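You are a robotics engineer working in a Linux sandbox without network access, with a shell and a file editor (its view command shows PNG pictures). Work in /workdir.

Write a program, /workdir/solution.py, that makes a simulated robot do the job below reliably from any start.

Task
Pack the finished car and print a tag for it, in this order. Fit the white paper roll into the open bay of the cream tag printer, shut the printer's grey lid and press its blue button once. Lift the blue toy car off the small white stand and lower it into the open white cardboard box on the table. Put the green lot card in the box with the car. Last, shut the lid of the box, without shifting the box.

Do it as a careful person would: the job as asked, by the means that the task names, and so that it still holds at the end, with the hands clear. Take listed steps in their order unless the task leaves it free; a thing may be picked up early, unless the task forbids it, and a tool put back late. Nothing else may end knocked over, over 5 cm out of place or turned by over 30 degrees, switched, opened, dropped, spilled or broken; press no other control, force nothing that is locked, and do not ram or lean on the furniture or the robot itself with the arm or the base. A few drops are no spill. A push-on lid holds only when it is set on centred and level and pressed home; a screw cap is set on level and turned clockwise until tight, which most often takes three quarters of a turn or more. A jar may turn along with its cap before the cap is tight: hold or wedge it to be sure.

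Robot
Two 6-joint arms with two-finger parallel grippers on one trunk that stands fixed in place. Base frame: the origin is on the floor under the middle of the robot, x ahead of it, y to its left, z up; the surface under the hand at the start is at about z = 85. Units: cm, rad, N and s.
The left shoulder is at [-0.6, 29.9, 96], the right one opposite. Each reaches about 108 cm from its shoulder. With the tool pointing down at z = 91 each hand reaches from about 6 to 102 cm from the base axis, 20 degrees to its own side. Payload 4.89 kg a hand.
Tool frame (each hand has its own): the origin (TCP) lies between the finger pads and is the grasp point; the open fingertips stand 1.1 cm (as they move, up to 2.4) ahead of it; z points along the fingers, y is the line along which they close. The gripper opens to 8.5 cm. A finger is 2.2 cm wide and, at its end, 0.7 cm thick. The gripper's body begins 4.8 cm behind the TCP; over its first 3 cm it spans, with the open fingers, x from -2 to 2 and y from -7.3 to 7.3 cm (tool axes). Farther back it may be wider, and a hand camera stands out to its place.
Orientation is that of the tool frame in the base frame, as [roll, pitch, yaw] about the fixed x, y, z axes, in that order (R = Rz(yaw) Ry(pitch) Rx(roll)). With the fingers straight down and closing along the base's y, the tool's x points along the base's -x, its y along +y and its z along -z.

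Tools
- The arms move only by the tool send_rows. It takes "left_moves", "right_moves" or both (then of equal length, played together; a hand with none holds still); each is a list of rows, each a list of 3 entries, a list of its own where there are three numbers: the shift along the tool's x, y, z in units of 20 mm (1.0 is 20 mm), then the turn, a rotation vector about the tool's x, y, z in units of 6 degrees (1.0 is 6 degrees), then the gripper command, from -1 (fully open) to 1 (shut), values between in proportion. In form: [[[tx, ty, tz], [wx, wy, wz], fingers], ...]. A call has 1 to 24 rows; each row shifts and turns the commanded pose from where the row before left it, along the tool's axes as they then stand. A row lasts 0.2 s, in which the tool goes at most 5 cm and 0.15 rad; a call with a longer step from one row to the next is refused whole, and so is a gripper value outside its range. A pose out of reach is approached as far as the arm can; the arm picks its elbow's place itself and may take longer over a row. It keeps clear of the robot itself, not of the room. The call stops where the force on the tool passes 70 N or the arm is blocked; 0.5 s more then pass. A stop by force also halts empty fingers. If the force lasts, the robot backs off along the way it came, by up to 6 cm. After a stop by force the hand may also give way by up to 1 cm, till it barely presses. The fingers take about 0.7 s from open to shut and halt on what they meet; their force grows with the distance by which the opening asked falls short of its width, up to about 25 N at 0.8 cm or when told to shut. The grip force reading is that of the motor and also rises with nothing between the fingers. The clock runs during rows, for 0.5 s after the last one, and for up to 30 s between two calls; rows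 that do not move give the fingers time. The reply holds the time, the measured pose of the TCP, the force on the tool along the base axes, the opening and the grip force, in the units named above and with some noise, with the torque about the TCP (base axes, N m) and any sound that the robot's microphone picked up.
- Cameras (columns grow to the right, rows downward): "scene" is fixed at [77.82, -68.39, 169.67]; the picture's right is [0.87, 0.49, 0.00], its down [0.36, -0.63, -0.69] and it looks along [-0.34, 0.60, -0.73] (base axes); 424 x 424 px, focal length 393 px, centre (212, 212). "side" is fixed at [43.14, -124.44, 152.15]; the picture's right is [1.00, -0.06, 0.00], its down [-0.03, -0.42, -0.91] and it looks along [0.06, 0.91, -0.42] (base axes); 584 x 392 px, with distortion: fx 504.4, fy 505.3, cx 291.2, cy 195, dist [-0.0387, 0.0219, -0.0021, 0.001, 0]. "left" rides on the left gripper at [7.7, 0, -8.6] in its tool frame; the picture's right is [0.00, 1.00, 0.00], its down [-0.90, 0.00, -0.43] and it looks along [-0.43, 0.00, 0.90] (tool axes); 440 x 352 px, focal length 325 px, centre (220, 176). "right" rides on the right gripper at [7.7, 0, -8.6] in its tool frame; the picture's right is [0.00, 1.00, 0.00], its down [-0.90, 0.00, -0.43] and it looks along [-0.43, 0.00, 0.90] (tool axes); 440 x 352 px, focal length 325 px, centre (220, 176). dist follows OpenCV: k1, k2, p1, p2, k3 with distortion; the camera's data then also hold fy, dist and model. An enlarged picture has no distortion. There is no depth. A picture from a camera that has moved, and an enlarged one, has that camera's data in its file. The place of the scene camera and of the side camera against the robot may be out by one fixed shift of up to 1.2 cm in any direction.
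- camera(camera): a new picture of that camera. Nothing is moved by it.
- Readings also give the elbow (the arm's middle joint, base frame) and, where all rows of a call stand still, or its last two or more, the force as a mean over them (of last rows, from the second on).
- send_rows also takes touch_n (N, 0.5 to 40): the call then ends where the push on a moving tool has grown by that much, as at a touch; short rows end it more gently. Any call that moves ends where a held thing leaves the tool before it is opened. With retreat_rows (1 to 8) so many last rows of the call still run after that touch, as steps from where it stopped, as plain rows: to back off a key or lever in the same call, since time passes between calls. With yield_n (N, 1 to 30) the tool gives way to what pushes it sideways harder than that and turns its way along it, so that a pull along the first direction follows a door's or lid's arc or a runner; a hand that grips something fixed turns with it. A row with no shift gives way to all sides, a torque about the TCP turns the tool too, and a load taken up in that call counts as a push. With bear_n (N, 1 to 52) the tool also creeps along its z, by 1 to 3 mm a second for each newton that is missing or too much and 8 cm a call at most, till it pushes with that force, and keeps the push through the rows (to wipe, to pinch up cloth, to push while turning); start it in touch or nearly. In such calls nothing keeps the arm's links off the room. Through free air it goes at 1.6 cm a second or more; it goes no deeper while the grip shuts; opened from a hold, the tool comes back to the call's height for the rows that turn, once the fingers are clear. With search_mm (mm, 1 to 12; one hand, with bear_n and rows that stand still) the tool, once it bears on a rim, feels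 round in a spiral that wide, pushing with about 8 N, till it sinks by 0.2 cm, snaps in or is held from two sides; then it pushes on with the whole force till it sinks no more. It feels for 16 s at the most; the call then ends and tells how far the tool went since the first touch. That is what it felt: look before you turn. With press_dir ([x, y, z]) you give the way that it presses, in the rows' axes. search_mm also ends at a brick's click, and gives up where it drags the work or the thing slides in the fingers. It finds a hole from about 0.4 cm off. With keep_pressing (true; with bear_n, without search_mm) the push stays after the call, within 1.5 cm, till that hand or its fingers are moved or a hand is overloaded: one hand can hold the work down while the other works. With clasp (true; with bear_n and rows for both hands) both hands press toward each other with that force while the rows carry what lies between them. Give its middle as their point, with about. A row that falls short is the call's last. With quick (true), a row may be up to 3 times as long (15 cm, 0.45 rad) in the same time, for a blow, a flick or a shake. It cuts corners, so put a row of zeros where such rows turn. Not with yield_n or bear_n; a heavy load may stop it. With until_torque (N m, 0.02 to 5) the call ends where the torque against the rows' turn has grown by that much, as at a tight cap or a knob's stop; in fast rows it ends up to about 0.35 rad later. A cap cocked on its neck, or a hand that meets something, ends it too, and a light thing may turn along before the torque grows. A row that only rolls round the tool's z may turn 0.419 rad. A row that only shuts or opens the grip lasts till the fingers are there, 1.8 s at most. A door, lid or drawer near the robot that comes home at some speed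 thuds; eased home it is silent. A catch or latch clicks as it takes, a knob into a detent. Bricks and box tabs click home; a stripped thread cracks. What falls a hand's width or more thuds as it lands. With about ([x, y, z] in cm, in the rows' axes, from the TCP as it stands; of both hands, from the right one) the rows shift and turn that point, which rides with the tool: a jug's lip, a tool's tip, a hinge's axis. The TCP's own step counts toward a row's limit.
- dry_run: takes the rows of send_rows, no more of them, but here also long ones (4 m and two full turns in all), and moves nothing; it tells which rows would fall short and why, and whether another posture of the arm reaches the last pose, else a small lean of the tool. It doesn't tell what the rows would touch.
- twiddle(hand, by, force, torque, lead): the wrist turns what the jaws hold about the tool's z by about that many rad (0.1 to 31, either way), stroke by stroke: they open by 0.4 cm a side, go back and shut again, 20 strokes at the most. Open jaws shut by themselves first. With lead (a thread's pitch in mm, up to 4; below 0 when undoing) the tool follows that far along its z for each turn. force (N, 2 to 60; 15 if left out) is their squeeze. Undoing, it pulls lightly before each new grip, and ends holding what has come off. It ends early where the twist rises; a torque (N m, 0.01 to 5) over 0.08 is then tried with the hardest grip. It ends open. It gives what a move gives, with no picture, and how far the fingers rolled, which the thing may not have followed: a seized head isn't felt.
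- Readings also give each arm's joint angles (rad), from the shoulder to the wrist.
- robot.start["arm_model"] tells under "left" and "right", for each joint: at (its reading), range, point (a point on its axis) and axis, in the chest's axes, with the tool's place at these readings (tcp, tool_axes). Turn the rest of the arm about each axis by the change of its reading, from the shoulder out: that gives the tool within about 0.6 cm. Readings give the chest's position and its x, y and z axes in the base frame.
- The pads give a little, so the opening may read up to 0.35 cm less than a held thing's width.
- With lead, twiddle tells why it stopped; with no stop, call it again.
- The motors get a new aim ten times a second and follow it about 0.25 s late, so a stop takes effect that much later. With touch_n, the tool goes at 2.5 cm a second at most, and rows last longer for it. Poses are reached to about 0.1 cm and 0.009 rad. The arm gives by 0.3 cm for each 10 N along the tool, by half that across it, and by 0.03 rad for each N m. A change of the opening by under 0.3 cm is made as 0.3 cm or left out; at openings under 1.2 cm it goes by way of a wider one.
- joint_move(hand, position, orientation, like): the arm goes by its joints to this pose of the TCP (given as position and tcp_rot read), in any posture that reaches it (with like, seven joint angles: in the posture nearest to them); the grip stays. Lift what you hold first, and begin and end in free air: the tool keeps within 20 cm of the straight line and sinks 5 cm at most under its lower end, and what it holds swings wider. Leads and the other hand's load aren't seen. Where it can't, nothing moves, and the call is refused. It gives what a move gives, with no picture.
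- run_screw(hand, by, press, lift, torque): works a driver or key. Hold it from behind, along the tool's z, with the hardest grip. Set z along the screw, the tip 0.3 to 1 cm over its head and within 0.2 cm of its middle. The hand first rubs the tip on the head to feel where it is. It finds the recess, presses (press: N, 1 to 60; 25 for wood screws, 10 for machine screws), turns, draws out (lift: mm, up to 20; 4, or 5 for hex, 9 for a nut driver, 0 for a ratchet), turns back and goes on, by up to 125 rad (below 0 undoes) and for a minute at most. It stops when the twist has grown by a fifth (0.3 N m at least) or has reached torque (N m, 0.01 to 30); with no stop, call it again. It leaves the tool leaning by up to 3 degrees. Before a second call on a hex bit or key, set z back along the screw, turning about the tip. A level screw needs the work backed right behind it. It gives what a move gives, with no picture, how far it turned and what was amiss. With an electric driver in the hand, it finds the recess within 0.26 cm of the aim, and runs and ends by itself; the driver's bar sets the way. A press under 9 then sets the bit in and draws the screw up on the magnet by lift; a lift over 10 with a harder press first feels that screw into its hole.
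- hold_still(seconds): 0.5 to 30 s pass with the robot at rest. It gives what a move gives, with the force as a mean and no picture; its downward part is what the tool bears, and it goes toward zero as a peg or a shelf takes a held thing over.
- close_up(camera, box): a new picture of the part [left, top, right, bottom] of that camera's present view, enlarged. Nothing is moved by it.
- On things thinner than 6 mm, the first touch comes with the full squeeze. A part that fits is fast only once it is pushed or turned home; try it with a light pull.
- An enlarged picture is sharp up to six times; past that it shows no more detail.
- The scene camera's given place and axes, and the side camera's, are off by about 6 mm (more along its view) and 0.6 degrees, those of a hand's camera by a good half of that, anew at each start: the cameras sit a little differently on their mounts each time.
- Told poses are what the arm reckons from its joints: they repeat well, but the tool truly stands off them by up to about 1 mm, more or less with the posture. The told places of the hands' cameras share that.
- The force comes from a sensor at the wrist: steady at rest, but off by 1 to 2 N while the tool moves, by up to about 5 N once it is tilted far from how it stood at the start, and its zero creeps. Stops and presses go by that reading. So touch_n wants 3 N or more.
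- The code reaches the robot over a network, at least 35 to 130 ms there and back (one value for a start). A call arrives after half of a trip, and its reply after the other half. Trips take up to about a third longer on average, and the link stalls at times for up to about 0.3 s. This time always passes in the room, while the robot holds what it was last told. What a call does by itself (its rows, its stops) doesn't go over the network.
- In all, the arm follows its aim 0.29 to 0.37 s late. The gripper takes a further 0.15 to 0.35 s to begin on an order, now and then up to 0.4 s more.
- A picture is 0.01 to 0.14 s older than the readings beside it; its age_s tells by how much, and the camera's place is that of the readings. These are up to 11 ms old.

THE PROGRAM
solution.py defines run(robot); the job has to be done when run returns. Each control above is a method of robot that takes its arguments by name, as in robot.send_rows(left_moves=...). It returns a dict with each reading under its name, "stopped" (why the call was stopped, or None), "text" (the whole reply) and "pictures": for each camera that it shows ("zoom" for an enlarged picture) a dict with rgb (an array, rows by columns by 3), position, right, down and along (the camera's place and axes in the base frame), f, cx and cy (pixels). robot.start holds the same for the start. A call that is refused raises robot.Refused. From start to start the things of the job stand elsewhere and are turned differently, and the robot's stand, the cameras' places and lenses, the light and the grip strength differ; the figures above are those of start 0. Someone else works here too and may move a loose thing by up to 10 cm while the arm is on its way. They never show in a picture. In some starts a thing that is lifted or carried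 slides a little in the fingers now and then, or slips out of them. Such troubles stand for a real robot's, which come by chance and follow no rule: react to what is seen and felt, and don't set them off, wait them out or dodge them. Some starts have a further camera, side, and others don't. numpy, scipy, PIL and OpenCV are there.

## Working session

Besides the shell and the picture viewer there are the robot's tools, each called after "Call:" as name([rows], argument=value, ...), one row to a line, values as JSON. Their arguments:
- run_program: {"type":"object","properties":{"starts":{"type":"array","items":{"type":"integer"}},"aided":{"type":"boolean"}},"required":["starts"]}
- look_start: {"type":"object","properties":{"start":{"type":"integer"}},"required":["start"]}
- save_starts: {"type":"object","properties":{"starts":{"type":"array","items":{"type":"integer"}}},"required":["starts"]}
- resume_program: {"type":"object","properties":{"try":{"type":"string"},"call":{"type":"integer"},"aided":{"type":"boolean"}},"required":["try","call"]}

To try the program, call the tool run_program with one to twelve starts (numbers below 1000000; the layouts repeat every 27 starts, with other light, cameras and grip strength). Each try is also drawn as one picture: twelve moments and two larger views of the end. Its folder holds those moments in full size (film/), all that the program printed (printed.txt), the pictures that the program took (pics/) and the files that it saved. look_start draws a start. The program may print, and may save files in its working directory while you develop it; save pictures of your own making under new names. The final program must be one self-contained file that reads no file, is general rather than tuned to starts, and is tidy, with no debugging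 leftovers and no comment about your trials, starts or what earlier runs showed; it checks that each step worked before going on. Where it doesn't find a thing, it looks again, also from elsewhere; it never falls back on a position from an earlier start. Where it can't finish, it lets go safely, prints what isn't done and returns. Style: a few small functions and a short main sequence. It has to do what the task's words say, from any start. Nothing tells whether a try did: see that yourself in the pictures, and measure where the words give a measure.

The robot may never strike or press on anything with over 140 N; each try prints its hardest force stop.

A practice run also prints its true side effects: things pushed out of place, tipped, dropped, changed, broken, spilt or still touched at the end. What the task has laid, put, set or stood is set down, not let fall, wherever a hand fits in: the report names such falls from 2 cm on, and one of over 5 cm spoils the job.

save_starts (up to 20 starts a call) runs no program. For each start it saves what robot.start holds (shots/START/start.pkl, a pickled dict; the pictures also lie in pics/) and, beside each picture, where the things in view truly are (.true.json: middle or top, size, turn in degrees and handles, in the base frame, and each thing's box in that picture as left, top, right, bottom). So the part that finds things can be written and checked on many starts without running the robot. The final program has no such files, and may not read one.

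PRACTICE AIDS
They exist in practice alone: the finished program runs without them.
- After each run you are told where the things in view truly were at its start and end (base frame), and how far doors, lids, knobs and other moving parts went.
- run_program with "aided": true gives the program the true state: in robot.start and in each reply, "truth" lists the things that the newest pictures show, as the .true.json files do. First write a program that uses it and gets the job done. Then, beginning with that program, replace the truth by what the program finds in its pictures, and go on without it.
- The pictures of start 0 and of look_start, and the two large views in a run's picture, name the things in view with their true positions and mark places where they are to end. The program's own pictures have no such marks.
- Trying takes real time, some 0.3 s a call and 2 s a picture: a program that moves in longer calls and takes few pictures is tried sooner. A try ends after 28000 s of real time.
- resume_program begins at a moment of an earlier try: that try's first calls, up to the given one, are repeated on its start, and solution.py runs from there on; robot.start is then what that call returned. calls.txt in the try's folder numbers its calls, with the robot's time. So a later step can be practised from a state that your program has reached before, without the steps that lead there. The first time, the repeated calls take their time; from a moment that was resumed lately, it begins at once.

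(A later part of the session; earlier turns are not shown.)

View /workdir/runs/044_start68/film.png

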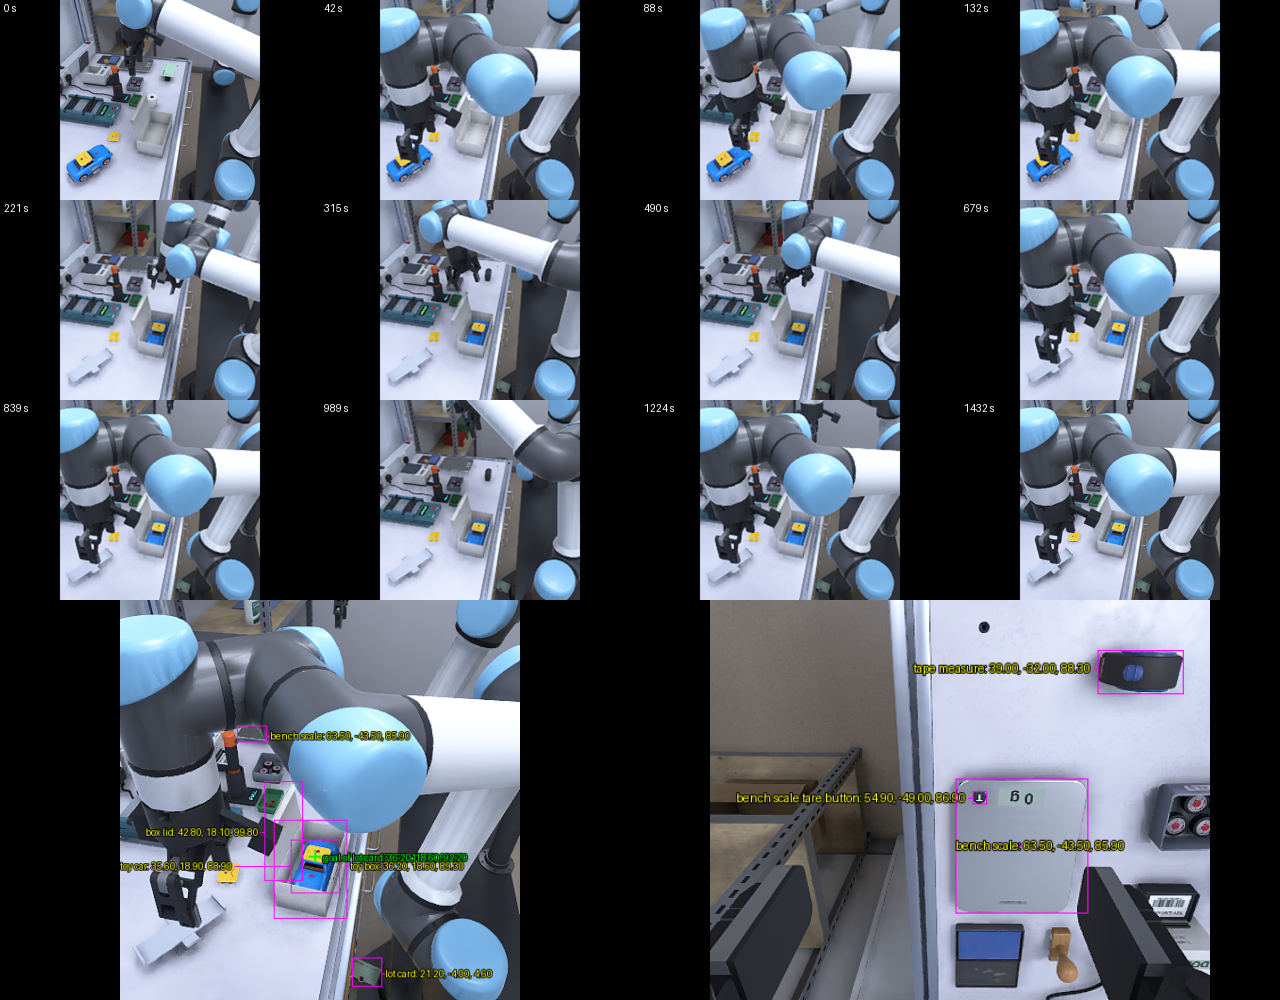

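```bash
cd /workdir && wc -l src/*.py && cat src/f_steps.py
```

```text
   56 src/a_geom.py
  148 src/b_vision.py
  134 src/c_things.py
  180 src/d_hand.py
   83 src/e_bench.py
  377 src/f_steps.py
  978 total


def pick_from_above(bench, hand, thing, grips, width):
    """Comes down on a thing in stages, looking at it anew at each, and takes it by the roomiest grip."""
    def descent(grip):
        return [thing.pose @ grip @ shift(z=-back) for back in range(20, -1, -2)]

    points = bench.obstacles(thing)
    for _ in range(3):
        grip = hand.choose(by_room(grips, lambda grip: clearance(descent(grip), solids(OPEN), points)), lambda grip: descent(grip)[::5])
        hand.travel(descent(grip)[0])
        if thing.check(hand.see()) > 1.5:
            continue
        hand.move(descent(grip)[-1] @ shift(z=-5))
        if thing.check(hand.see()) > 1.5:
            continue
        hand.move(descent(grip)[-1], pace=0.5, touch_n=6)
        hand.take(thing, thing.pose, width)
        return hand.ease_off(points)
    raise Mishap(f"the {thing.name} doesn't stay put")


# The tool's pose, from the middle of the lying roll, as the right hand holds it by its end faces.
END_GRIP = DOWN @ shift(z=-2.8)


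def pick_roll(bench):
    """The left hand takes the roll if it stands, the right if it lies; from too far off the other brings it nearer."""
    roll, above = bench.roll, shift(z=20) @ bench.locate(bench.roll)
    if roll.shape is ROLL:
        yaws = sorted(range(-90, 100, 15), key=lambda yaw: abs(yaw - 45))
        hand, grips, width = bench.left, [turn("z", yaw) @ DOWN @ shift(z=0.5) for yaw in yaws], 5.7
    else:
        hand, grips, width = bench.right, [turn("z", yaw) @ END_GRIP for yaw in (0, 180)], 6.0
    if any(hand.reaches([above @ grip]) for grip in grips):
        return pick_from_above(bench, hand, roll, grips, width)
    pick_from_above(bench, hand.other, roll, grips, width)
    bench.set_down(hand.other)
    pick_roll(bench)


def hand_over(giver, taker, grasp, pose, width):
    """The taker closes in on the thing at that pose and grips it; the giver lets go and makes way."""
    taker.move(grasp @ shift(z=-4), pace=2)
    taker.move(grasp, pace=0.5, touch_n=6)
    taker.take(giver.load.thing, pose, width)
    giver.release(OPEN)
    giver.move(giver.pose @ shift(z=-8))
    giver.park()


def hand_over_roll(bench):
    """The left hand holds the roll out aslant, and the right takes it by its end faces."""
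    left, right, points = bench.left, bench.right, bench.obstacles()
    giving, taking = turn("x", -45) @ turn("z", 90) @ DOWN @ shift(z=-2.5), turn("x", 45) @ END_GRIP
    swept = [shift(z=up) @ pose @ shift(z=-back) for pose in (giving, taking) for up in (0, 5, 10) for back in (0, 8)]
    middles = [shift(x, y, z) for z in (98, 103, 108, 113) for y in (-28, -34, -22) for x in (48, 42, 54)]
    middle = left.choose(by_room(middles, lambda middle: clearance(middle @ swept, solids(OPEN), points), 4), lambda middle: [middle @ giving])
    left.travel(middle @ giving)
    right.travel(middle @ taking @ shift(z=-10))
    foot = circle(0, 0, -6, 2.9, 48)
    left.reseat(np.concatenate([ROLL.outline, foot[apply(left.load.seat, foot[:, 0])[:, 0] > 0.5]]), [left.see(), right.see(with_load=True)])
    roll = left.pose @ left.load.seat
    grasp = shift(*apply(roll, (0, 0, -3))) @ turn("x", np.degrees(np.arctan2(roll[2, 2], roll[1, 2]))) @ END_GRIP
    hand_over(left, right, grasp, roll, 6.0)


def over_bay(bench, x, z, lean):
    """The hand's pose that holds the roll's middle x beyond the middle of the bay and z above its rim."""
    return bench.locate(bench.printer) @ shift(6.9 + x, 3.45, z - 0.65) @ turn("y", -lean) @ END_GRIP


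def look_at_printer(bench):
    bench.right.travel(over_bay(bench, -4.5, 15, 6))
    view = bench.right.see()
    bench.printer.check(view)
    return view


def load_roll(bench):
    hand = bench.right
    for neighbour in bench.box, bench.card:
        bench.locate(neighbour)
    look_at_printer(bench)
    hand.park()
    pick_roll(bench)
    if bench.left.load:
        hand_over_roll(bench)
    hand.move(raised(hand.pose, 100), pace=2.5)
    ahead = over_bay(bench, -6, 7, 15)
    low_way_is_free = clearance(hand.path([ahead], 3), hand.blocks(), bench.obstacles(bench.printer)) > 2
    hand.move(*[ahead] if low_way_is_free else hand.way(ahead), pace=3)
    hand.move(over_bay(bench, -1.2, 7, 10), over_bay(bench, -0.3, 4, 4), pace=2)
    if hand.touch(over_bay(bench, -0.3, -1.8, 4), 4) > 2.2:
        raise Mishap("the roll doesn't go into the bay")
    hand.move(hand.pose @ shift(z=-0.1))
    hand.release(6.8)
    hand.move(over_bay(bench, -0.5, 4, 6), over_bay(bench, -4, 15, 10))
    hand.grip(OPEN)


def printer_shows(bench, colour, patch):
    """The share of a patch on the printer that has this colour, seen from above."""
    view = look_at_printer(bench)
    return share(colour, apply(bench.printer.pose, patch), [view])


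def roll_is_in(bench):
    return printer_shows(bench, pale, grid((6.1, 6.9, 7.7), np.linspace(1.25, 5.65, 9), -1.9)) > 0.9


def lid_route(hinge, length, opening, tool):
    """Poses at which the shut fingers stay behind a lid's free edge as it swings shut."""
    route, side = [], np.sign(tool[:3, 0] @ hinge[:3, 1])
    for angle in np.linspace(opening, 0, int(opening / 4) + 2):
        edge = apply(hinge @ turn("x", -angle), (0, -length, 0.1))
        contact = edge + 1.8 * (hinge @ turn("x", -min(angle, 90)))[:3, 1]
        route.append(shift(*contact) @ tool @ shift(1.1 * side, 0, -2.4))
    return route


def shut_lid(hand, route, force):
    """Leads a lid round by the route and presses it home."""
    hand.grip(0)
    hand.travel(route[0] @ shift(z=-6))
    hand.move(route[0], pace=0.5, touch_n=force)
    if hand.follow(route[1:-3]) or hand.touch(shift(z=-1) @ route[-1], force) > 1.5:
        raise Mishap("something keeps the lid from shutting")
    hand.move(hand.pose @ shift(z=-5))
    hand.grip(OPEN)


def shut_printer(bench):
    printer = bench.locate(bench.printer)
    hinge = printer @ shift(12.3, 3.45, 0.2) @ turn("z", -90)
    shut_lid(bench.right, lid_route(hinge, 10.1, 92, turn("z", heading(printer)) @ turn("y", -25) @ DOWN), 5)


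def printer_is_shut(bench):
    return printer_shows(bench, pale, grid((3.2, 5, 7), (-1.1, 3.45, 8), 0.2)) < 0.1


def print_tag(bench):
    hand, button = bench.right, bench.locate(bench.printer) @ DOWN @ shift(z=-2.4)
    if bench.pressed:
        return
    hand.grip(0)
    hand.travel(button @ shift(z=-2))
    clicks = hand.clicks
    hand.touch(button @ shift(z=0.8), 6)
    hand.move(button @ shift(z=-4))
    bench.pressed = hand.clicks > clicks
    hand.grip(OPEN)


def tag_is_out(bench):
    return printer_shows(bench, pale, grid(span(-6, -3.5), span(1.5, 5.4), -6)) > 0.4


def look_into_box(bench, *asides):
    """Takes the box's place and its lid's angle from above; opposed views make up for the camera's aim."""
    box, poses = bench.box, []
    bench.right.park()
    for aside in asides:
        view = bench.left.look_down(apply(bench.locate(box), (0, -4.5, 0)), aside)
        box.check(view)
        poses.append(box.pose)
    if apart(poses[0], poses[-1]) > 1.5:
        raise Mishap("the box has moved")
    angles, change = np.arange(50, 153.0), inv(poses[0]) @ poses[-1]
    bench.lid = angles[np.argmax(support(BOX_LID, box.pose @ [turn("x", -angle) for angle in angles], [view]))]
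    box.shape, box.pose = open_box(bench.lid), poses[0] @ shift(*change[:3, 3] / 2) @ turn("z", heading(change) / 2)
    return view


# How a thing goes into the box: its pose at a station, the stations (y, z, lean) in the box's frame on its way in and on
# the hand's way out, the opening that lets it go, and the slants to the box from which the other hand can watch.
Passage = namedtuple("Passage", "seating way_in way_out opening slants")
CAR_PASSAGE = Passage(shift(x=1.85), [(-8, 20.5, 10), (-7.1, 8, 10), (-6.9, 6.5, 10), (-6.9, 1.5, 10), (-6.3, -0.5, 3), (-6.3, -3.1, 3)],
                      [(-6.6, 1.5, 3), (-8.4, 2.5, 10), (-8, 20.5, 10)], 6.4, (35, 145))
CARD_PASSAGE = Passage(turn("x", 90) @ shift(y=3.8), [(-7, 9, 20), (-3, 2, 24), (-0.9, -2.5, 24), (-0.7, -4.5, 24), (-0.6, -7.1, 18)],
                       [(-1.7, -4, 24), (-5, 2, 24), (-7, 9, 20)], 1.2, (55, 125, 235, 305))


def box_routes(bench, hand, passage):
    """The hand's poses at the stations of a passage, with its load facing either way."""
    routes = [[bench.box.pose @ shift(0, y, z) @ turn("x", lean) @ turn("z", facing) @ passage.seating @ inv(hand.load.seat)
               for y, z, lean in passage.way_in + passage.way_out] for facing in (0, 180)]
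    return sorted(routes, key=lambda route: hand.twist(route[0]))


def lower_into_box(bench, hand, passage):
    """Lowers a hand's load into the box and lets it go, while the other hand watches from the side."""
    watcher, box, bottom = hand.other, bench.box.pose, len(passage.way_in) - 1
    bearings = sorted(hand.sign * np.arange(45, 151, 15), key=lambda bearing: -np.cos(np.radians(bearing - heading(box) - passage.slants)).max())
    hand.travel(hand.choose(box_routes(bench, hand, passage))[0])
    watcher.look(apply(box, (0, -4, 4)), 44, bearings, 50)
    hand.reseat(hand.load.thing.shape.outline, [hand.see(), watcher.see(with_load=True)])
    route = hand.choose(box_routes(bench, hand, passage))
    for station in route[:2]:
        hand.move(station, pace=2)
        if apart(box, bench.box.sight(watcher.see())) > 1.3:
            raise Mishap("the box has moved")
    hand.move(*route[2:bottom], pace=0.5, touch_n=5)
    if hand.touch(route[bottom], 3) > 2.5:
        raise Mishap(f"the {hand.load.thing.name} doesn't go into the box")
    hand.release(passage.opening)
    hand.move(*route[bottom + 1:], pace=2)
    hand.grip(OPEN)


def pack_car(bench):
    hand = bench.left
    bench.locate(bench.car)
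    look_into_box(bench, -90, 90)
    pick_from_above(bench, hand, bench.car, [shift(-0.6, 0, 0.5) @ turn("z", yaw) @ DOWN for yaw in (0, 180)], 5.65)
    hand.move(raised(hand.pose, 116), pace=2.5)
    lower_into_box(bench, hand, CAR_PASSAGE)


def car_is_in(bench):
    view, box = look_into_box(bench, 0), bench.box.pose
    car, quality = find(CAR, [view], apply(box, (0, -5.6, 0)), 5)
    return quality > CAR.least and car[2, 3] < 92.8 and abs(car[:3, 0] @ box[:3, 0]) > 0.97


# The card's pose in the frame of the tool that pinches the middle of a long edge.
PINCHED = shift(z=4.75) @ turn("x", -90)


def pinch(hand, card, side, along, slope, rise, opening):
    """Pinches the card's long edge on that side by its faces, sloping down to a point a little above it."""
    pads = card.pose @ side @ shift(along, 1.9, rise) @ turn("x", slope - 90) @ DOWN @ shift(z=-2.4)
    grasp = pads @ turn("z", 90 + 90 * hand.sign)
    hand.grip(opening)
    hand.travel(grasp @ shift(z=-6))
    if card.check(hand.see()) > 1:
        raise Mishap("the card has moved")
    hand.move(grasp, pace=0.5, touch_n=6)
    hand.take(card, pads @ PINCHED @ shift(x=along), 0)
    hand.move(shift(z=10) @ hand.pose, pace=2)


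def pick_card(bench):
    """The right hand pinches the card where it stands out over its rest; a fallen one is fetched from the table."""
    hand, card, middle = bench.right, bench.card, bench.locate(bench.card)[:3, 3]
    if middle[2] < TABLE + 5:
        return fetch_flat_card(bench, bench.left if middle[1] > 0 else bench.right)
    card.check(hand.look(middle, 33, (60, 30, 90), 30), hand.look(middle, 33, (0, 30, -30), 5))
    if card.pose[2, 3] < TABLE + 5:
        raise Mishap("the card has fallen")
    pinch(hand, card, turn("z", 180 * (card.pose[0, 1] < 0)), 0, 18, 1.3, 4)


def table_edge(hand):
    """How far ahead the table begins, from the lines of the metal strip along its front."""
    strip = np.concatenate([line((x, 15 * hand.sign, TABLE), (x, 35 * hand.sign, TABLE)) for x in (0, 1.8, 2.8, 4.3)])
    view, xs = hand.look_down((32, 25 * hand.sign, TABLE)), np.arange(21, 38, 0.1)
    scores = support(strip, np.array([shift(x) for x in xs]), [view], 0.15)
    if scores.max() < 0.2:
        raise Mishap("the table's edge can't be seen")
    return xs[scores.argmax()]


def drag_route(bench, hand, edge):
    """The fingertips' way with the flat card, to where its end stands out over the edge and the wrist has room."""
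    def room(route):
        poses, wrist = hand.path(route, 5, route[0]), shift(edge, route[-1][1, 3] - 18 * hand.sign, TABLE)
        return min(clearance(poses, solids(5.5), points), clearance([wrist], np.array([[(-9, -10, 12), (6, 10, 26)]]), points),
                   clearance(poses @ inv(route[0]) @ start, np.array([[(-5.4, -2.8, 0), (5.4, 2.8, 0)]]), points))

    card, points, (x, y, z) = bench.card.pose, bench.obstacles(bench.card), bench.card.pose[:3, 3]
    start, front = card @ turn("z", 180 * (card[0, 0] < 0)), min(x, edge + 6)
    ways = [[start, *(shift(u - x, v - y) @ start for u, v in (bend, (front, spot))), shift(edge + 2, spot, z) @ turn("z", -12 * hand.sign)]
            for spot in sorted(np.arange(19, 35, 5) * hand.sign, key=lambda spot: abs(spot - y)) for bend in ((x, y), (x, spot), (front, y))]
    presses = [shift(x=along) @ turn("z", yaw) @ DOWN @ shift(z=-1.9) for along, yaw in ((4.5, 0), (2, -90), (2, 90), (0, 0))]
    return hand.choose(by_room([[stop @ press for stop in way] for press in presses for way in ways], room, 1.2))


def slide_card(bench, hand, edge):
    """Drags the card there stroke by stroke, as it lags behind the fingertips."""
    card = bench.card
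    card.shape, card.pose = FLAT_CARD, shift(*card.pose[:2, 3], TABLE + 0.1) @ turn("z", heading(card.pose))
    for _ in range(16):
        card.check(hand.look_down(card.pose[:3, 3]))
        route = drag_route(bench, hand, edge)
        if abs((route[-1] - route[0])[0, 3]) < 0.7 and apart(route[0], route[-1]) < 1.8 and route[0][:3, 0] @ route[-1][:3, 0] > 0.99:
            return
        hand.grip(5.5)
        hand.travel(shift(z=3) @ route[0])
        hand.touch(shift(z=-1) @ route[0], 3)
        hand.follow(hand.path([shift(z=hand.pose[2, 3] - stop[2, 3]) @ stop for stop in route[1:]], 1.2)[:16], bear_n=8)
        card.pose = shift(*(hand.pose - route[0])[:2, 3]) @ card.pose
        hand.follow(hand.path([shift(z=4) @ hand.pose], 2))
    raise Mishap("the card doesn't follow the fingers")


def fetch_flat_card(bench, hand):
    """Slides the card out over the table's front edge and pinches it there, reaching outward along the edge."""
    card, edge = bench.card, table_edge(hand)
    slide_card(bench, hand, edge)
    side = turn("z", 180 * (card.pose[1, 1] * hand.sign > 0))
    border = card.pose @ side @ shift(y=3.8)
    pinch(hand, card, side, (edge - 2.8 - border[0, 3]) / border[0, 0], 14, 1.7, 6)


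def hand_over_card(bench):
    """The right hand holds the card out level, and the left pinches its other long edge."""
    left, right = bench.left, bench.right
    right.travel(shift(45, -18, 124) @ turn("z", -135) @ turn("x", -90) @ DOWN)
    grasp = right.pose @ right.load.seat @ turn("x", 180) @ inv(PINCHED)
    left.travel(grasp @ shift(z=-9))
    hand_over(right, left, grasp, grasp @ PINCHED, 0)


def pack_card(bench):
    """Stands the card in the gap between the car and the wall that bears the hinge."""
    left, right = bench.hands
    look_into_box(bench, 90, -90)
    left.park()
    if not bench.holds(bench.card):
        pick_card(bench)
    if right.load and not any(map(right.reaches, box_routes(bench, right, CARD_PASSAGE))):
        hand_over_card(bench)
    lower_into_box(bench, left if left.load else right, CARD_PASSAGE)


def card_is_in(bench):
    view = look_into_box(bench, 0)
    return share(green, apply(bench.box.pose, grid(span(-9, 9), np.arange(-10.8, 0, 0.4), 0)), [view]) > 0.015


def shut_box(bench):
    hand, box, points = bench.left, bench.locate(bench.box), bench.obstacles(bench.box)
    routes = [lid_route(box, 11.15, bench.lid + 10, turn("z", heading(box) + yaw) @ DOWN) for yaw in (90, 270)]
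    routes = by_room(sorted(routes, key=lambda route: hand.twist(route[0])), lambda route: clearance(route[::3], solids(0), points))
    shut_lid(hand, hand.choose(routes), 4)


def box_is_shut(bench):
    top = apply(bench.box.pose, grid(span(-9, 9), span(-10.5, -0.5), 0))
    view = bench.left.look_down(top.mean(0))
    return share(pale, top, [view]) > 0.85 and share(blue, top, [view]) < 0.01


def attempt(robot, bench, act, worked, cargo):
    """Does a step till a look shows that it worked; before each new try the hands back off."""
    for again in range(8):
        try:
            if again:
                bench.start_over(keep=bench.card)
                if cargo and not bench.holds(cargo) and cargo.pose is None and worked(bench):
                    return True
            act(bench)
            if worked(bench):
                return True
        except (Mishap, robot.Refused) as trouble:
            print("Trouble:", trouble)
    return False


def run(robot):
    bench = Bench(robot)
    steps = [("fit the roll into the printer", load_roll, roll_is_in, bench.roll),
             ("shut the printer's lid", shut_printer, printer_is_shut, None),
             ("print the tag", print_tag, tag_is_out, None),
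             ("lower the car into the box", pack_car, car_is_in, bench.car),
             ("put the card in the box", pack_card, card_is_in, bench.card),
             ("shut the box", shut_box, box_is_shut, None)]
    while steps and attempt(robot, bench, *steps[0][1:]):
        cargo = steps.pop(0)[-1]
        bench.loose = [thing for thing in bench.loose if thing is not cargo]
    try:
        bench.start_over()
    except (Mishap, robot.Refused) as trouble:
        print("Trouble:", trouble)
    print("Not done: " + "; ".join(step[0] for step in steps) if steps else "All done.")
```

```bash
cd /workdir && cat src/d_hand.py src/e_bench.py
```

```text
# What a hand holds, its pose in the tool's frame and its width between the fingers.
Load = namedtuple("Load", "thing seat width")
OPEN = 8.5


def aimed(point, distance, bearing=0, pitch=0):
    """The tool's pose at which its camera looks at a point, pitched from straight down toward a bearing."""
    camera = shift(*point) @ turn("z", bearing) @ turn("y", -pitch) @ DOWN @ shift(z=-distance) @ turn("z", 90)
    return camera @ inv(MOUNT)


def solids(opening):
    """The gripper as blocks in its own frame: fingers, links, body, wrist, camera and plug."""
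    fingers, links = opening / 2 + 1.3, 6.1 + 0.14 * opening
    return np.array([[(-1.1, -fingers, -3), (1.1, fingers, 2.4 - 0.018 * opening ** 2)], [(-2, -links, -8.5), (2, links, -2.6)],
                     [(-3.8, -3.8, -15), (3.8, 3.8, -8)], [(-6, -6, -30), (6, 6, -15)],
                     [(3, -4, -12), (9.8, 4, -7.5)], [(-6.4, -2.5, -14), (-3, 2.5, -9)]])


class Hand:
    """One arm with its gripper and its camera."""

    def __init__(self, robot, side):
        self.robot, self.side, self.sign = robot, side, 1 if side == "left" else -1
        self.opening, self.load, self.other, self.clicks = OPEN, None, None, 0
        self.correction = mount_error([robot.start["pictures"][side], robot.camera(camera=side)["pictures"][side]])
        self.note(robot.start)

    def note(self, reply):
        self.width = reply[self.side + "_gripper_width"]
        self.pose = shift(*reply[self.side + "_position"])
        self.pose[:3, :3] = Rotation.from_euler("xyz", reply[self.side + "_tcp_rot"]).as_matrix()

    def mind_load(self, reply):
        slipped = f"({self.side} hand): the held thing left" in (reply["stopped"] or "")
        if self.load and (slipped or reply[self.side + "_gripper_width"] < self.load.width - 1):
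            lost, self.load = self.load, None
            raise Mishap(f"the {lost.thing.name} slipped out of the fingers")

    def bearing(self, point):
        """The direction in which the arm stretches to a point."""
        return np.degrees(np.arctan2(point[1] - 42 * self.sign, point[0] - 6))

    def split(self, pose):
        """The tool's lean, and its yaw as the wrist has to take it: within half a turn of the arm's direction."""
        arm = self.bearing(pose[:3, 3])
        rotation = Rotation.from_matrix((pose @ DOWN)[:3, :3])
        yaw = (2 * np.degrees(np.arctan2(*rotation.as_quat()[2:])) - arm + 180) % 360 - 180 + arm
        return rotation * Rotation.from_euler("z", -yaw, degrees=True), yaw

    def twist(self, pose):
        return abs(self.split(pose)[1] - self.bearing(pose[:3, 3]))

    def path(self, goals, pace, origin=None):
        """Poses on straight lines through the goals, eased at each and at most pace cm apart."""
        poses = []
        for start, goal in zip([self.pose if origin is None else origin, *goals], goals):
            (lean0, yaw0), (lean1, yaw1) = self.split(start), self.split(goal)
            angle = abs(yaw1 - yaw0) + np.degrees((lean0.inv() * lean1).magnitude())
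            count = int(np.ceil(1.5 * max(apart(start, goal) / pace, angle / 8, 0.1)))
            leans = Slerp([0, 1], Rotation.concatenate([lean0, lean1]))
            for t in np.arange(1, count + 1) / count:
                s = min(t * t * (3 - 2 * t), 1)
                pose = shift(*start[:3, 3] + s * (goal - start)[:3, 3])
                pose[:3, :3] = leans(s).as_matrix()
                poses.append(pose @ turn("z", yaw0 + s * (yaw1 - yaw0)) @ DOWN)
        return poses

    def rows(self, poses):
        steps = inv(np.array([self.pose, *poses[:-1]])) @ np.array(poses)
        turns = Rotation.from_matrix(steps[:, :3, :3]).as_rotvec(degrees=True) / 6
        return [[(step[:3, 3] / 2).tolist(), spin.tolist(), 1 - 2 * self.opening / OPEN] for step, spin in zip(steps, turns)]

    def follow(self, poses, **options):
        """Moves through the poses; tells why it was stopped, if it was."""
        rows = self.rows(poses)
        for first in range(0, len(rows), 24):
            reply = self.robot.send_rows(**{self.side + "_moves": rows[first:first + 24]}, **options)
            self.note(reply)
            self.clicks += "click" in reply["text"].partition("heard:")[2]
            self.mind_load(reply)
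            self.other.mind_load(reply)
            if reply["stopped"]:
                return reply["stopped"]

    def move(self, *goals, pace=4.5, **options):
        stopped = self.follow(self.path(goals, pace) + [goals[-1]], **options)
        if stopped or apart(self.pose, goals[-1]) > 0.6:
            raise Mishap(f"the {self.side} hand didn't get through: {stopped or 'out of reach'}")

    def touch(self, goal, force):
        """Creeps toward the goal till it meets something; tells how far short it ended."""
        self.follow(self.path([goal], 0.5), touch_n=force)
        return apart(self.pose, goal)

    def blocks(self):
        """The gripper and its load as blocks in the tool's frame."""
        bulk = apply(self.load.seat, self.load.thing.shape.bulk) if self.load else np.zeros((1, 3))
        return np.vstack([solids(self.width), [[bulk.min(0), bulk.max(0)]]])

    def way(self, goal):
        """Up till hand and load clear everything on the table, across, and down to the goal."""
        level = 109.5 + self.blocks()[..., 2].max()
        return [raised(self.pose, level), raised(goal, level), goal]

    def travel(self, goal):
        self.move(*self.way(goal), pace=3.5 if self.load else 4.5)

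    def reaches(self, route):
        poses = self.path(self.way(route[0]) + route[1:], 30)
        poses = poses[::-(len(poses) // 24 + 1)][::-1]
        return "every row is in reach" in self.robot.dry_run(**{self.side + "_moves": self.rows(poses)})["text"]

    def choose(self, options, route=lambda option: option):
        """The first of the options whose route the arm can take."""
        for option in options:
            if self.reaches(route(option)):
                return option
        raise Mishap(f"the {self.side} hand has no way to get there")

    def grip(self, opening):
        self.opening = min(opening, OPEN)
        self.follow([self.pose])

    def take(self, thing, pose, width):
        self.grip(0)
        if abs(self.width - width) > 0.4:
            raise Mishap(f"the fingers missed the {thing.name}")
        self.load, thing.pose = Load(thing, inv(self.pose) @ pose, width), None

    def ease_off(self, points):
        """Lifts the load just off its place, and a little aside if it would graze a neighbour on its way up."""
        def room(pose):
            return min(clearance([shift(z=up) @ pose for up in range(7)], self.blocks(), points), 1)

        self.move(max([shift(x, y, 0.5) @ self.pose for x, y in ((0, 0), (1.5, 0), (0, 1.5), (-1.5, 0), (0, -1.5))], key=room), pace=0.5)

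    def release(self, opening):
        self.load = None
        self.grip(opening)

    def see(self, with_load=False):
        """A view from the hand's camera that leaves out the other hand and, unless asked for, what that holds."""
        picture = self.robot.camera(camera=self.side)["pictures"][self.side]
        pose = shift(*picture["position"])
        pose[:3, :3] = Rotation.from_matrix(np.transpose([picture[axis] for axis in ("right", "down", "along")])).as_matrix()
        view = View(picture, pose @ self.correction)
        for corners in self.other.blocks()[:-1 if with_load else None]:
            view.hide(apply(self.other.pose, grid(*corners.T)))
        return view

    def look(self, point, distance, bearings, pitch):
        """Looks at a point along the first of the bearings that the arm can take."""
        self.travel(self.choose([aimed(point, distance, bearing, pitch) for bearing in bearings], lambda pose: [pose]))
        return self.see()

    def look_down(self, point, aside=0):
        """Looks straight down on a point, turned aside from the arm's direction as far as asked or as it can."""
        return self.look(point, 32, self.bearing(point) + np.array([aside, aside * 0.6, 0, 50, -50]), 0)

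    def reseat(self, outline, views):
        """Finds how the load has slid along the pads and pivoted on them."""
        pose, quality = fit(placed(self.load.seat, outline), self.pose, (0.4, 0, 0.5, 0, 4, 0), views)
        if quality < 0.25:
            raise Mishap(f"the {self.load.thing.name} can't be seen in the hand")
        self.load = self.load._replace(seat=inv(self.pose) @ pose @ self.load.seat)

    def park(self):
        self.travel(shift(42, 52 * self.sign, 122) @ DOWN)

    def withdraw(self):
        """Backs out of whatever the hand was doing, keeping its load."""
        if self.pose[2, 3] < 112:
            self.grip(0 if self.load else self.width + 0.8)
            self.follow(self.path([self.pose @ shift(z=-6)], 1.5))
        self.park()
        if not self.load:
            self.grip(OPEN)


def clearance(poses, blocks, points):
    """The least distance between the points and the blocks carried through the poses; negative inside one."""
    least = np.inf
    for pose in poses:
        local = apply(inv(pose), points)[:, None]
        beyond = np.maximum(blocks[:, 0] - local, local - blocks[:, 1])
        least = min(least, (np.linalg.norm(np.maximum(beyond, 0), axis=2) + np.minimum(beyond.max(2), 0)).min(initial=np.inf))
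    return least


def by_room(options, room, enough=2.5):
    """The options that leave any room: first, in their order, those with enough of it, then the roomier ones."""
    rooms = np.array([min(room(option), enough) for option in options])
    return [options[k] for k in np.argsort(-rooms, kind="stable") if rooms[k] > 0.2]


# Sets of spots (x, y toward the hand's own side, pitch) at which a hand looks to survey the table.
OUTLOOKS = (((48, 16, 5), (46, 38, 5), (72, 28, 12)), ((44, 2, 10), (42, 26, 0), (62, 32, 8)),
            ((40, 12, 0), (44, 32, 5), (68, 14, 25)), ((46, -8, 22), (58, 22, 5), (50, 44, 15)))


class Bench:
    """The two hands and what they know of the things on the table."""

    def __init__(self, robot):
        self.hands = self.left, self.right = Hand(robot, "left"), Hand(robot, "right")
        self.left.other, self.right.other = self.right, self.left
        self.roll, self.printer = Thing("roll", ROLL, LYING_ROLL), Thing("printer", PRINTER)
        self.car, self.card, self.box = Thing("car", CAR), Thing("card", CARD), Thing("box", open_box(100))
        self.loose = [self.roll, self.printer, self.car, self.card, self.box, Thing("card's rest", CARD_REST), Thing("screwdriver", DRIVER)]
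        self.outlooks, self.lid, self.pressed = cycle(OUTLOOKS), 100.0, False

    def holds(self, thing):
        return any(hand.load and hand.load.thing is thing for hand in self.hands)

    def survey(self):
        """Looks over the table, from other places each time, for all that has no known place."""
        views, outlook = [], next(self.outlooks)
        for hand in self.hands:
            for x, y, pitch in outlook:
                point = x, y * hand.sign, TABLE
                views.append(hand.look(point, 56, (0, hand.bearing(point)), pitch))
            hand.park()
        for thing in self.loose:
            if thing.pose is None and not self.holds(thing):
                thing.search(views)

    def locate(self, thing):
        for _ in OUTLOOKS:
            if thing.pose is None:
                self.survey()
        if thing.pose is None:
            raise Mishap(f"the {thing.name} is nowhere in sight")
        return thing.pose

    def obstacles(self, but=None):
        """Points that fill the things which a hand may run into."""
        clouds = [apply(thing.pose, thing.shape.bulk) for thing in self.loose if thing is not but and thing.pose is not None]
        return np.vstack([np.empty((0, 3)), *clouds])

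    def set_down(self, hand):
        """Sets a hand's load on a free spot at the front of the table."""
        blocks, points = hand.blocks(), self.obstacles()
        spots = [shift(40, y, TABLE + blocks[..., 2].max()) @ turn("z", -90 * hand.sign) @ DOWN for y in sorted(range(-21, 45, 3), key=abs)]
        spots = by_room(spots, lambda spot: clearance([shift(z=up) @ spot for up in range(0, 21, 5)], blocks, points), 6)
        spot = hand.choose(spots, lambda spot: [spot])
        hand.travel(shift(z=3) @ spot)
        hand.touch(shift(z=-1.5) @ spot, 3)
        hand.release(OPEN)
        hand.withdraw()

    def start_over(self, keep=None):
        """Backs the hands out and frees them of all but the thing to keep."""
        first, second = sorted(self.hands, key=lambda hand: (bool(hand.load), hand.pose[2, 3]))
        with suppress(Mishap):
            first.withdraw()
        second.withdraw()
        first.withdraw()
        for hand in self.hands:
            if hand.load and hand.load.thing is not keep:
                self.set_down(hand)
```

```bash
cd /workdir && ls runs | tail -15 && sed -n 130,150p runs/044_start68/calls.txt | cut -c1-400; grep -n "TRUTH\|PRINT\|==" runs/044_start68/log.txt | tail -30 | cut -c1-300
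```

```text
043_start54
043_start55
043_start56
044_start57
044_start58
044_start59
044_start60
044_start61
044_start62
044_start63
044_start64
044_start65
044_start66
044_start67
044_start68
130 270.3 s send_rows
131 270.4 s camera
132 272.3 s send_rows
133 277.9 s send_rows
134 281.0 s send_rows
135 281.1 s camera
136 285.8 s send_rows
137 287.4 s send_rows
138 290.0 s send_rows
139 290.1 s dry_run
140 290.1 s dry_run
141 295.7 s send_rows
142 297.9 s send_rows
143 302.2 s send_rows
144 304.2 s send_rows
145 305.8 s send_rows
146 306.8 s send_rows
147 308.3 s send_rows
148 309.3 s send_rows
149 310.9 s send_rows
150 310.9 s dry_run
1:[2] == load_roll t 0.0 cpu 0.8
20:[53] t=104.5 TRUTH tag roll [84.0, -20.5, 89.2] by 43.8 yaw 0.0 tilt 90 now None
23:[57] == shut_printer t 109.6 cpu 10.3
24:[61] t=123.6 TRUTH printer lid [85.2, -20.5, 94.8] by 5.3 yaw None tilt None now 11.9
25:[62] t=125.9 TRUTH printer lid [85.1, -20.5, 93.9] by 0.9 yaw None tilt None now -0.0
30:[66] == print_tag t 131.8 cpu 10.5
31:[69] t=139.0 TRUTH print button [77.5, -23.9, 93.2] by 0.3 yaw None tilt None now 0.25
34:[70] t=140.4 TRUTH print button [77.5, -23.9, 93.5] by 0.3 yaw None tilt None now -0.0
37:[73] == pack_car t 144.5 cpu 10.7
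50:[108] t=216.0 TRUTH toy car [35.6, 18.9, 88.9] by 30.9 yaw 176.0 tilt 0 now None
51:[108] t=216.0 TRUTH toy box [36.2, 18.6, 89.3] by 0.3 yaw -94.0 tilt 0 now None
52:[108] t=216.0 TRUTH box lid [42.8, 18.1, 99.8] by 0.3 yaw None tilt None now 100.6
56:[114] == pack_card t 232.8 cpu 12.8
62:[137] t=287.4 TRUTH lot card [38.5, -31.8, 92.3] by 0.8 yaw -92.0 tilt 21 now None
66:[142] PRINT Trouble: the card slipped out of the fingers
67:[143] t=302.2 TRUTH lot card [21.2, -4.0, 4.6] by 93.6 yaw 165.0 tilt 0 now None
79:[243] PRINT Trouble: the card is nowhere in sight
90:[344] PRINT Trouble: the card is nowhere in sight
101:[445] PRINT Trouble: the card is nowhere in sight
112:[546] PRINT Trouble: the card is nowhere in sight
123:[647] PRINT Trouble: the card is nowhere in sight
134:[748] PRINT Trouble: the card is nowhere in sight
145:[849] PRINT Trouble: the card is nowhere in sight
146:[855] PRINT Not done: put the card in the box; shut the box
```

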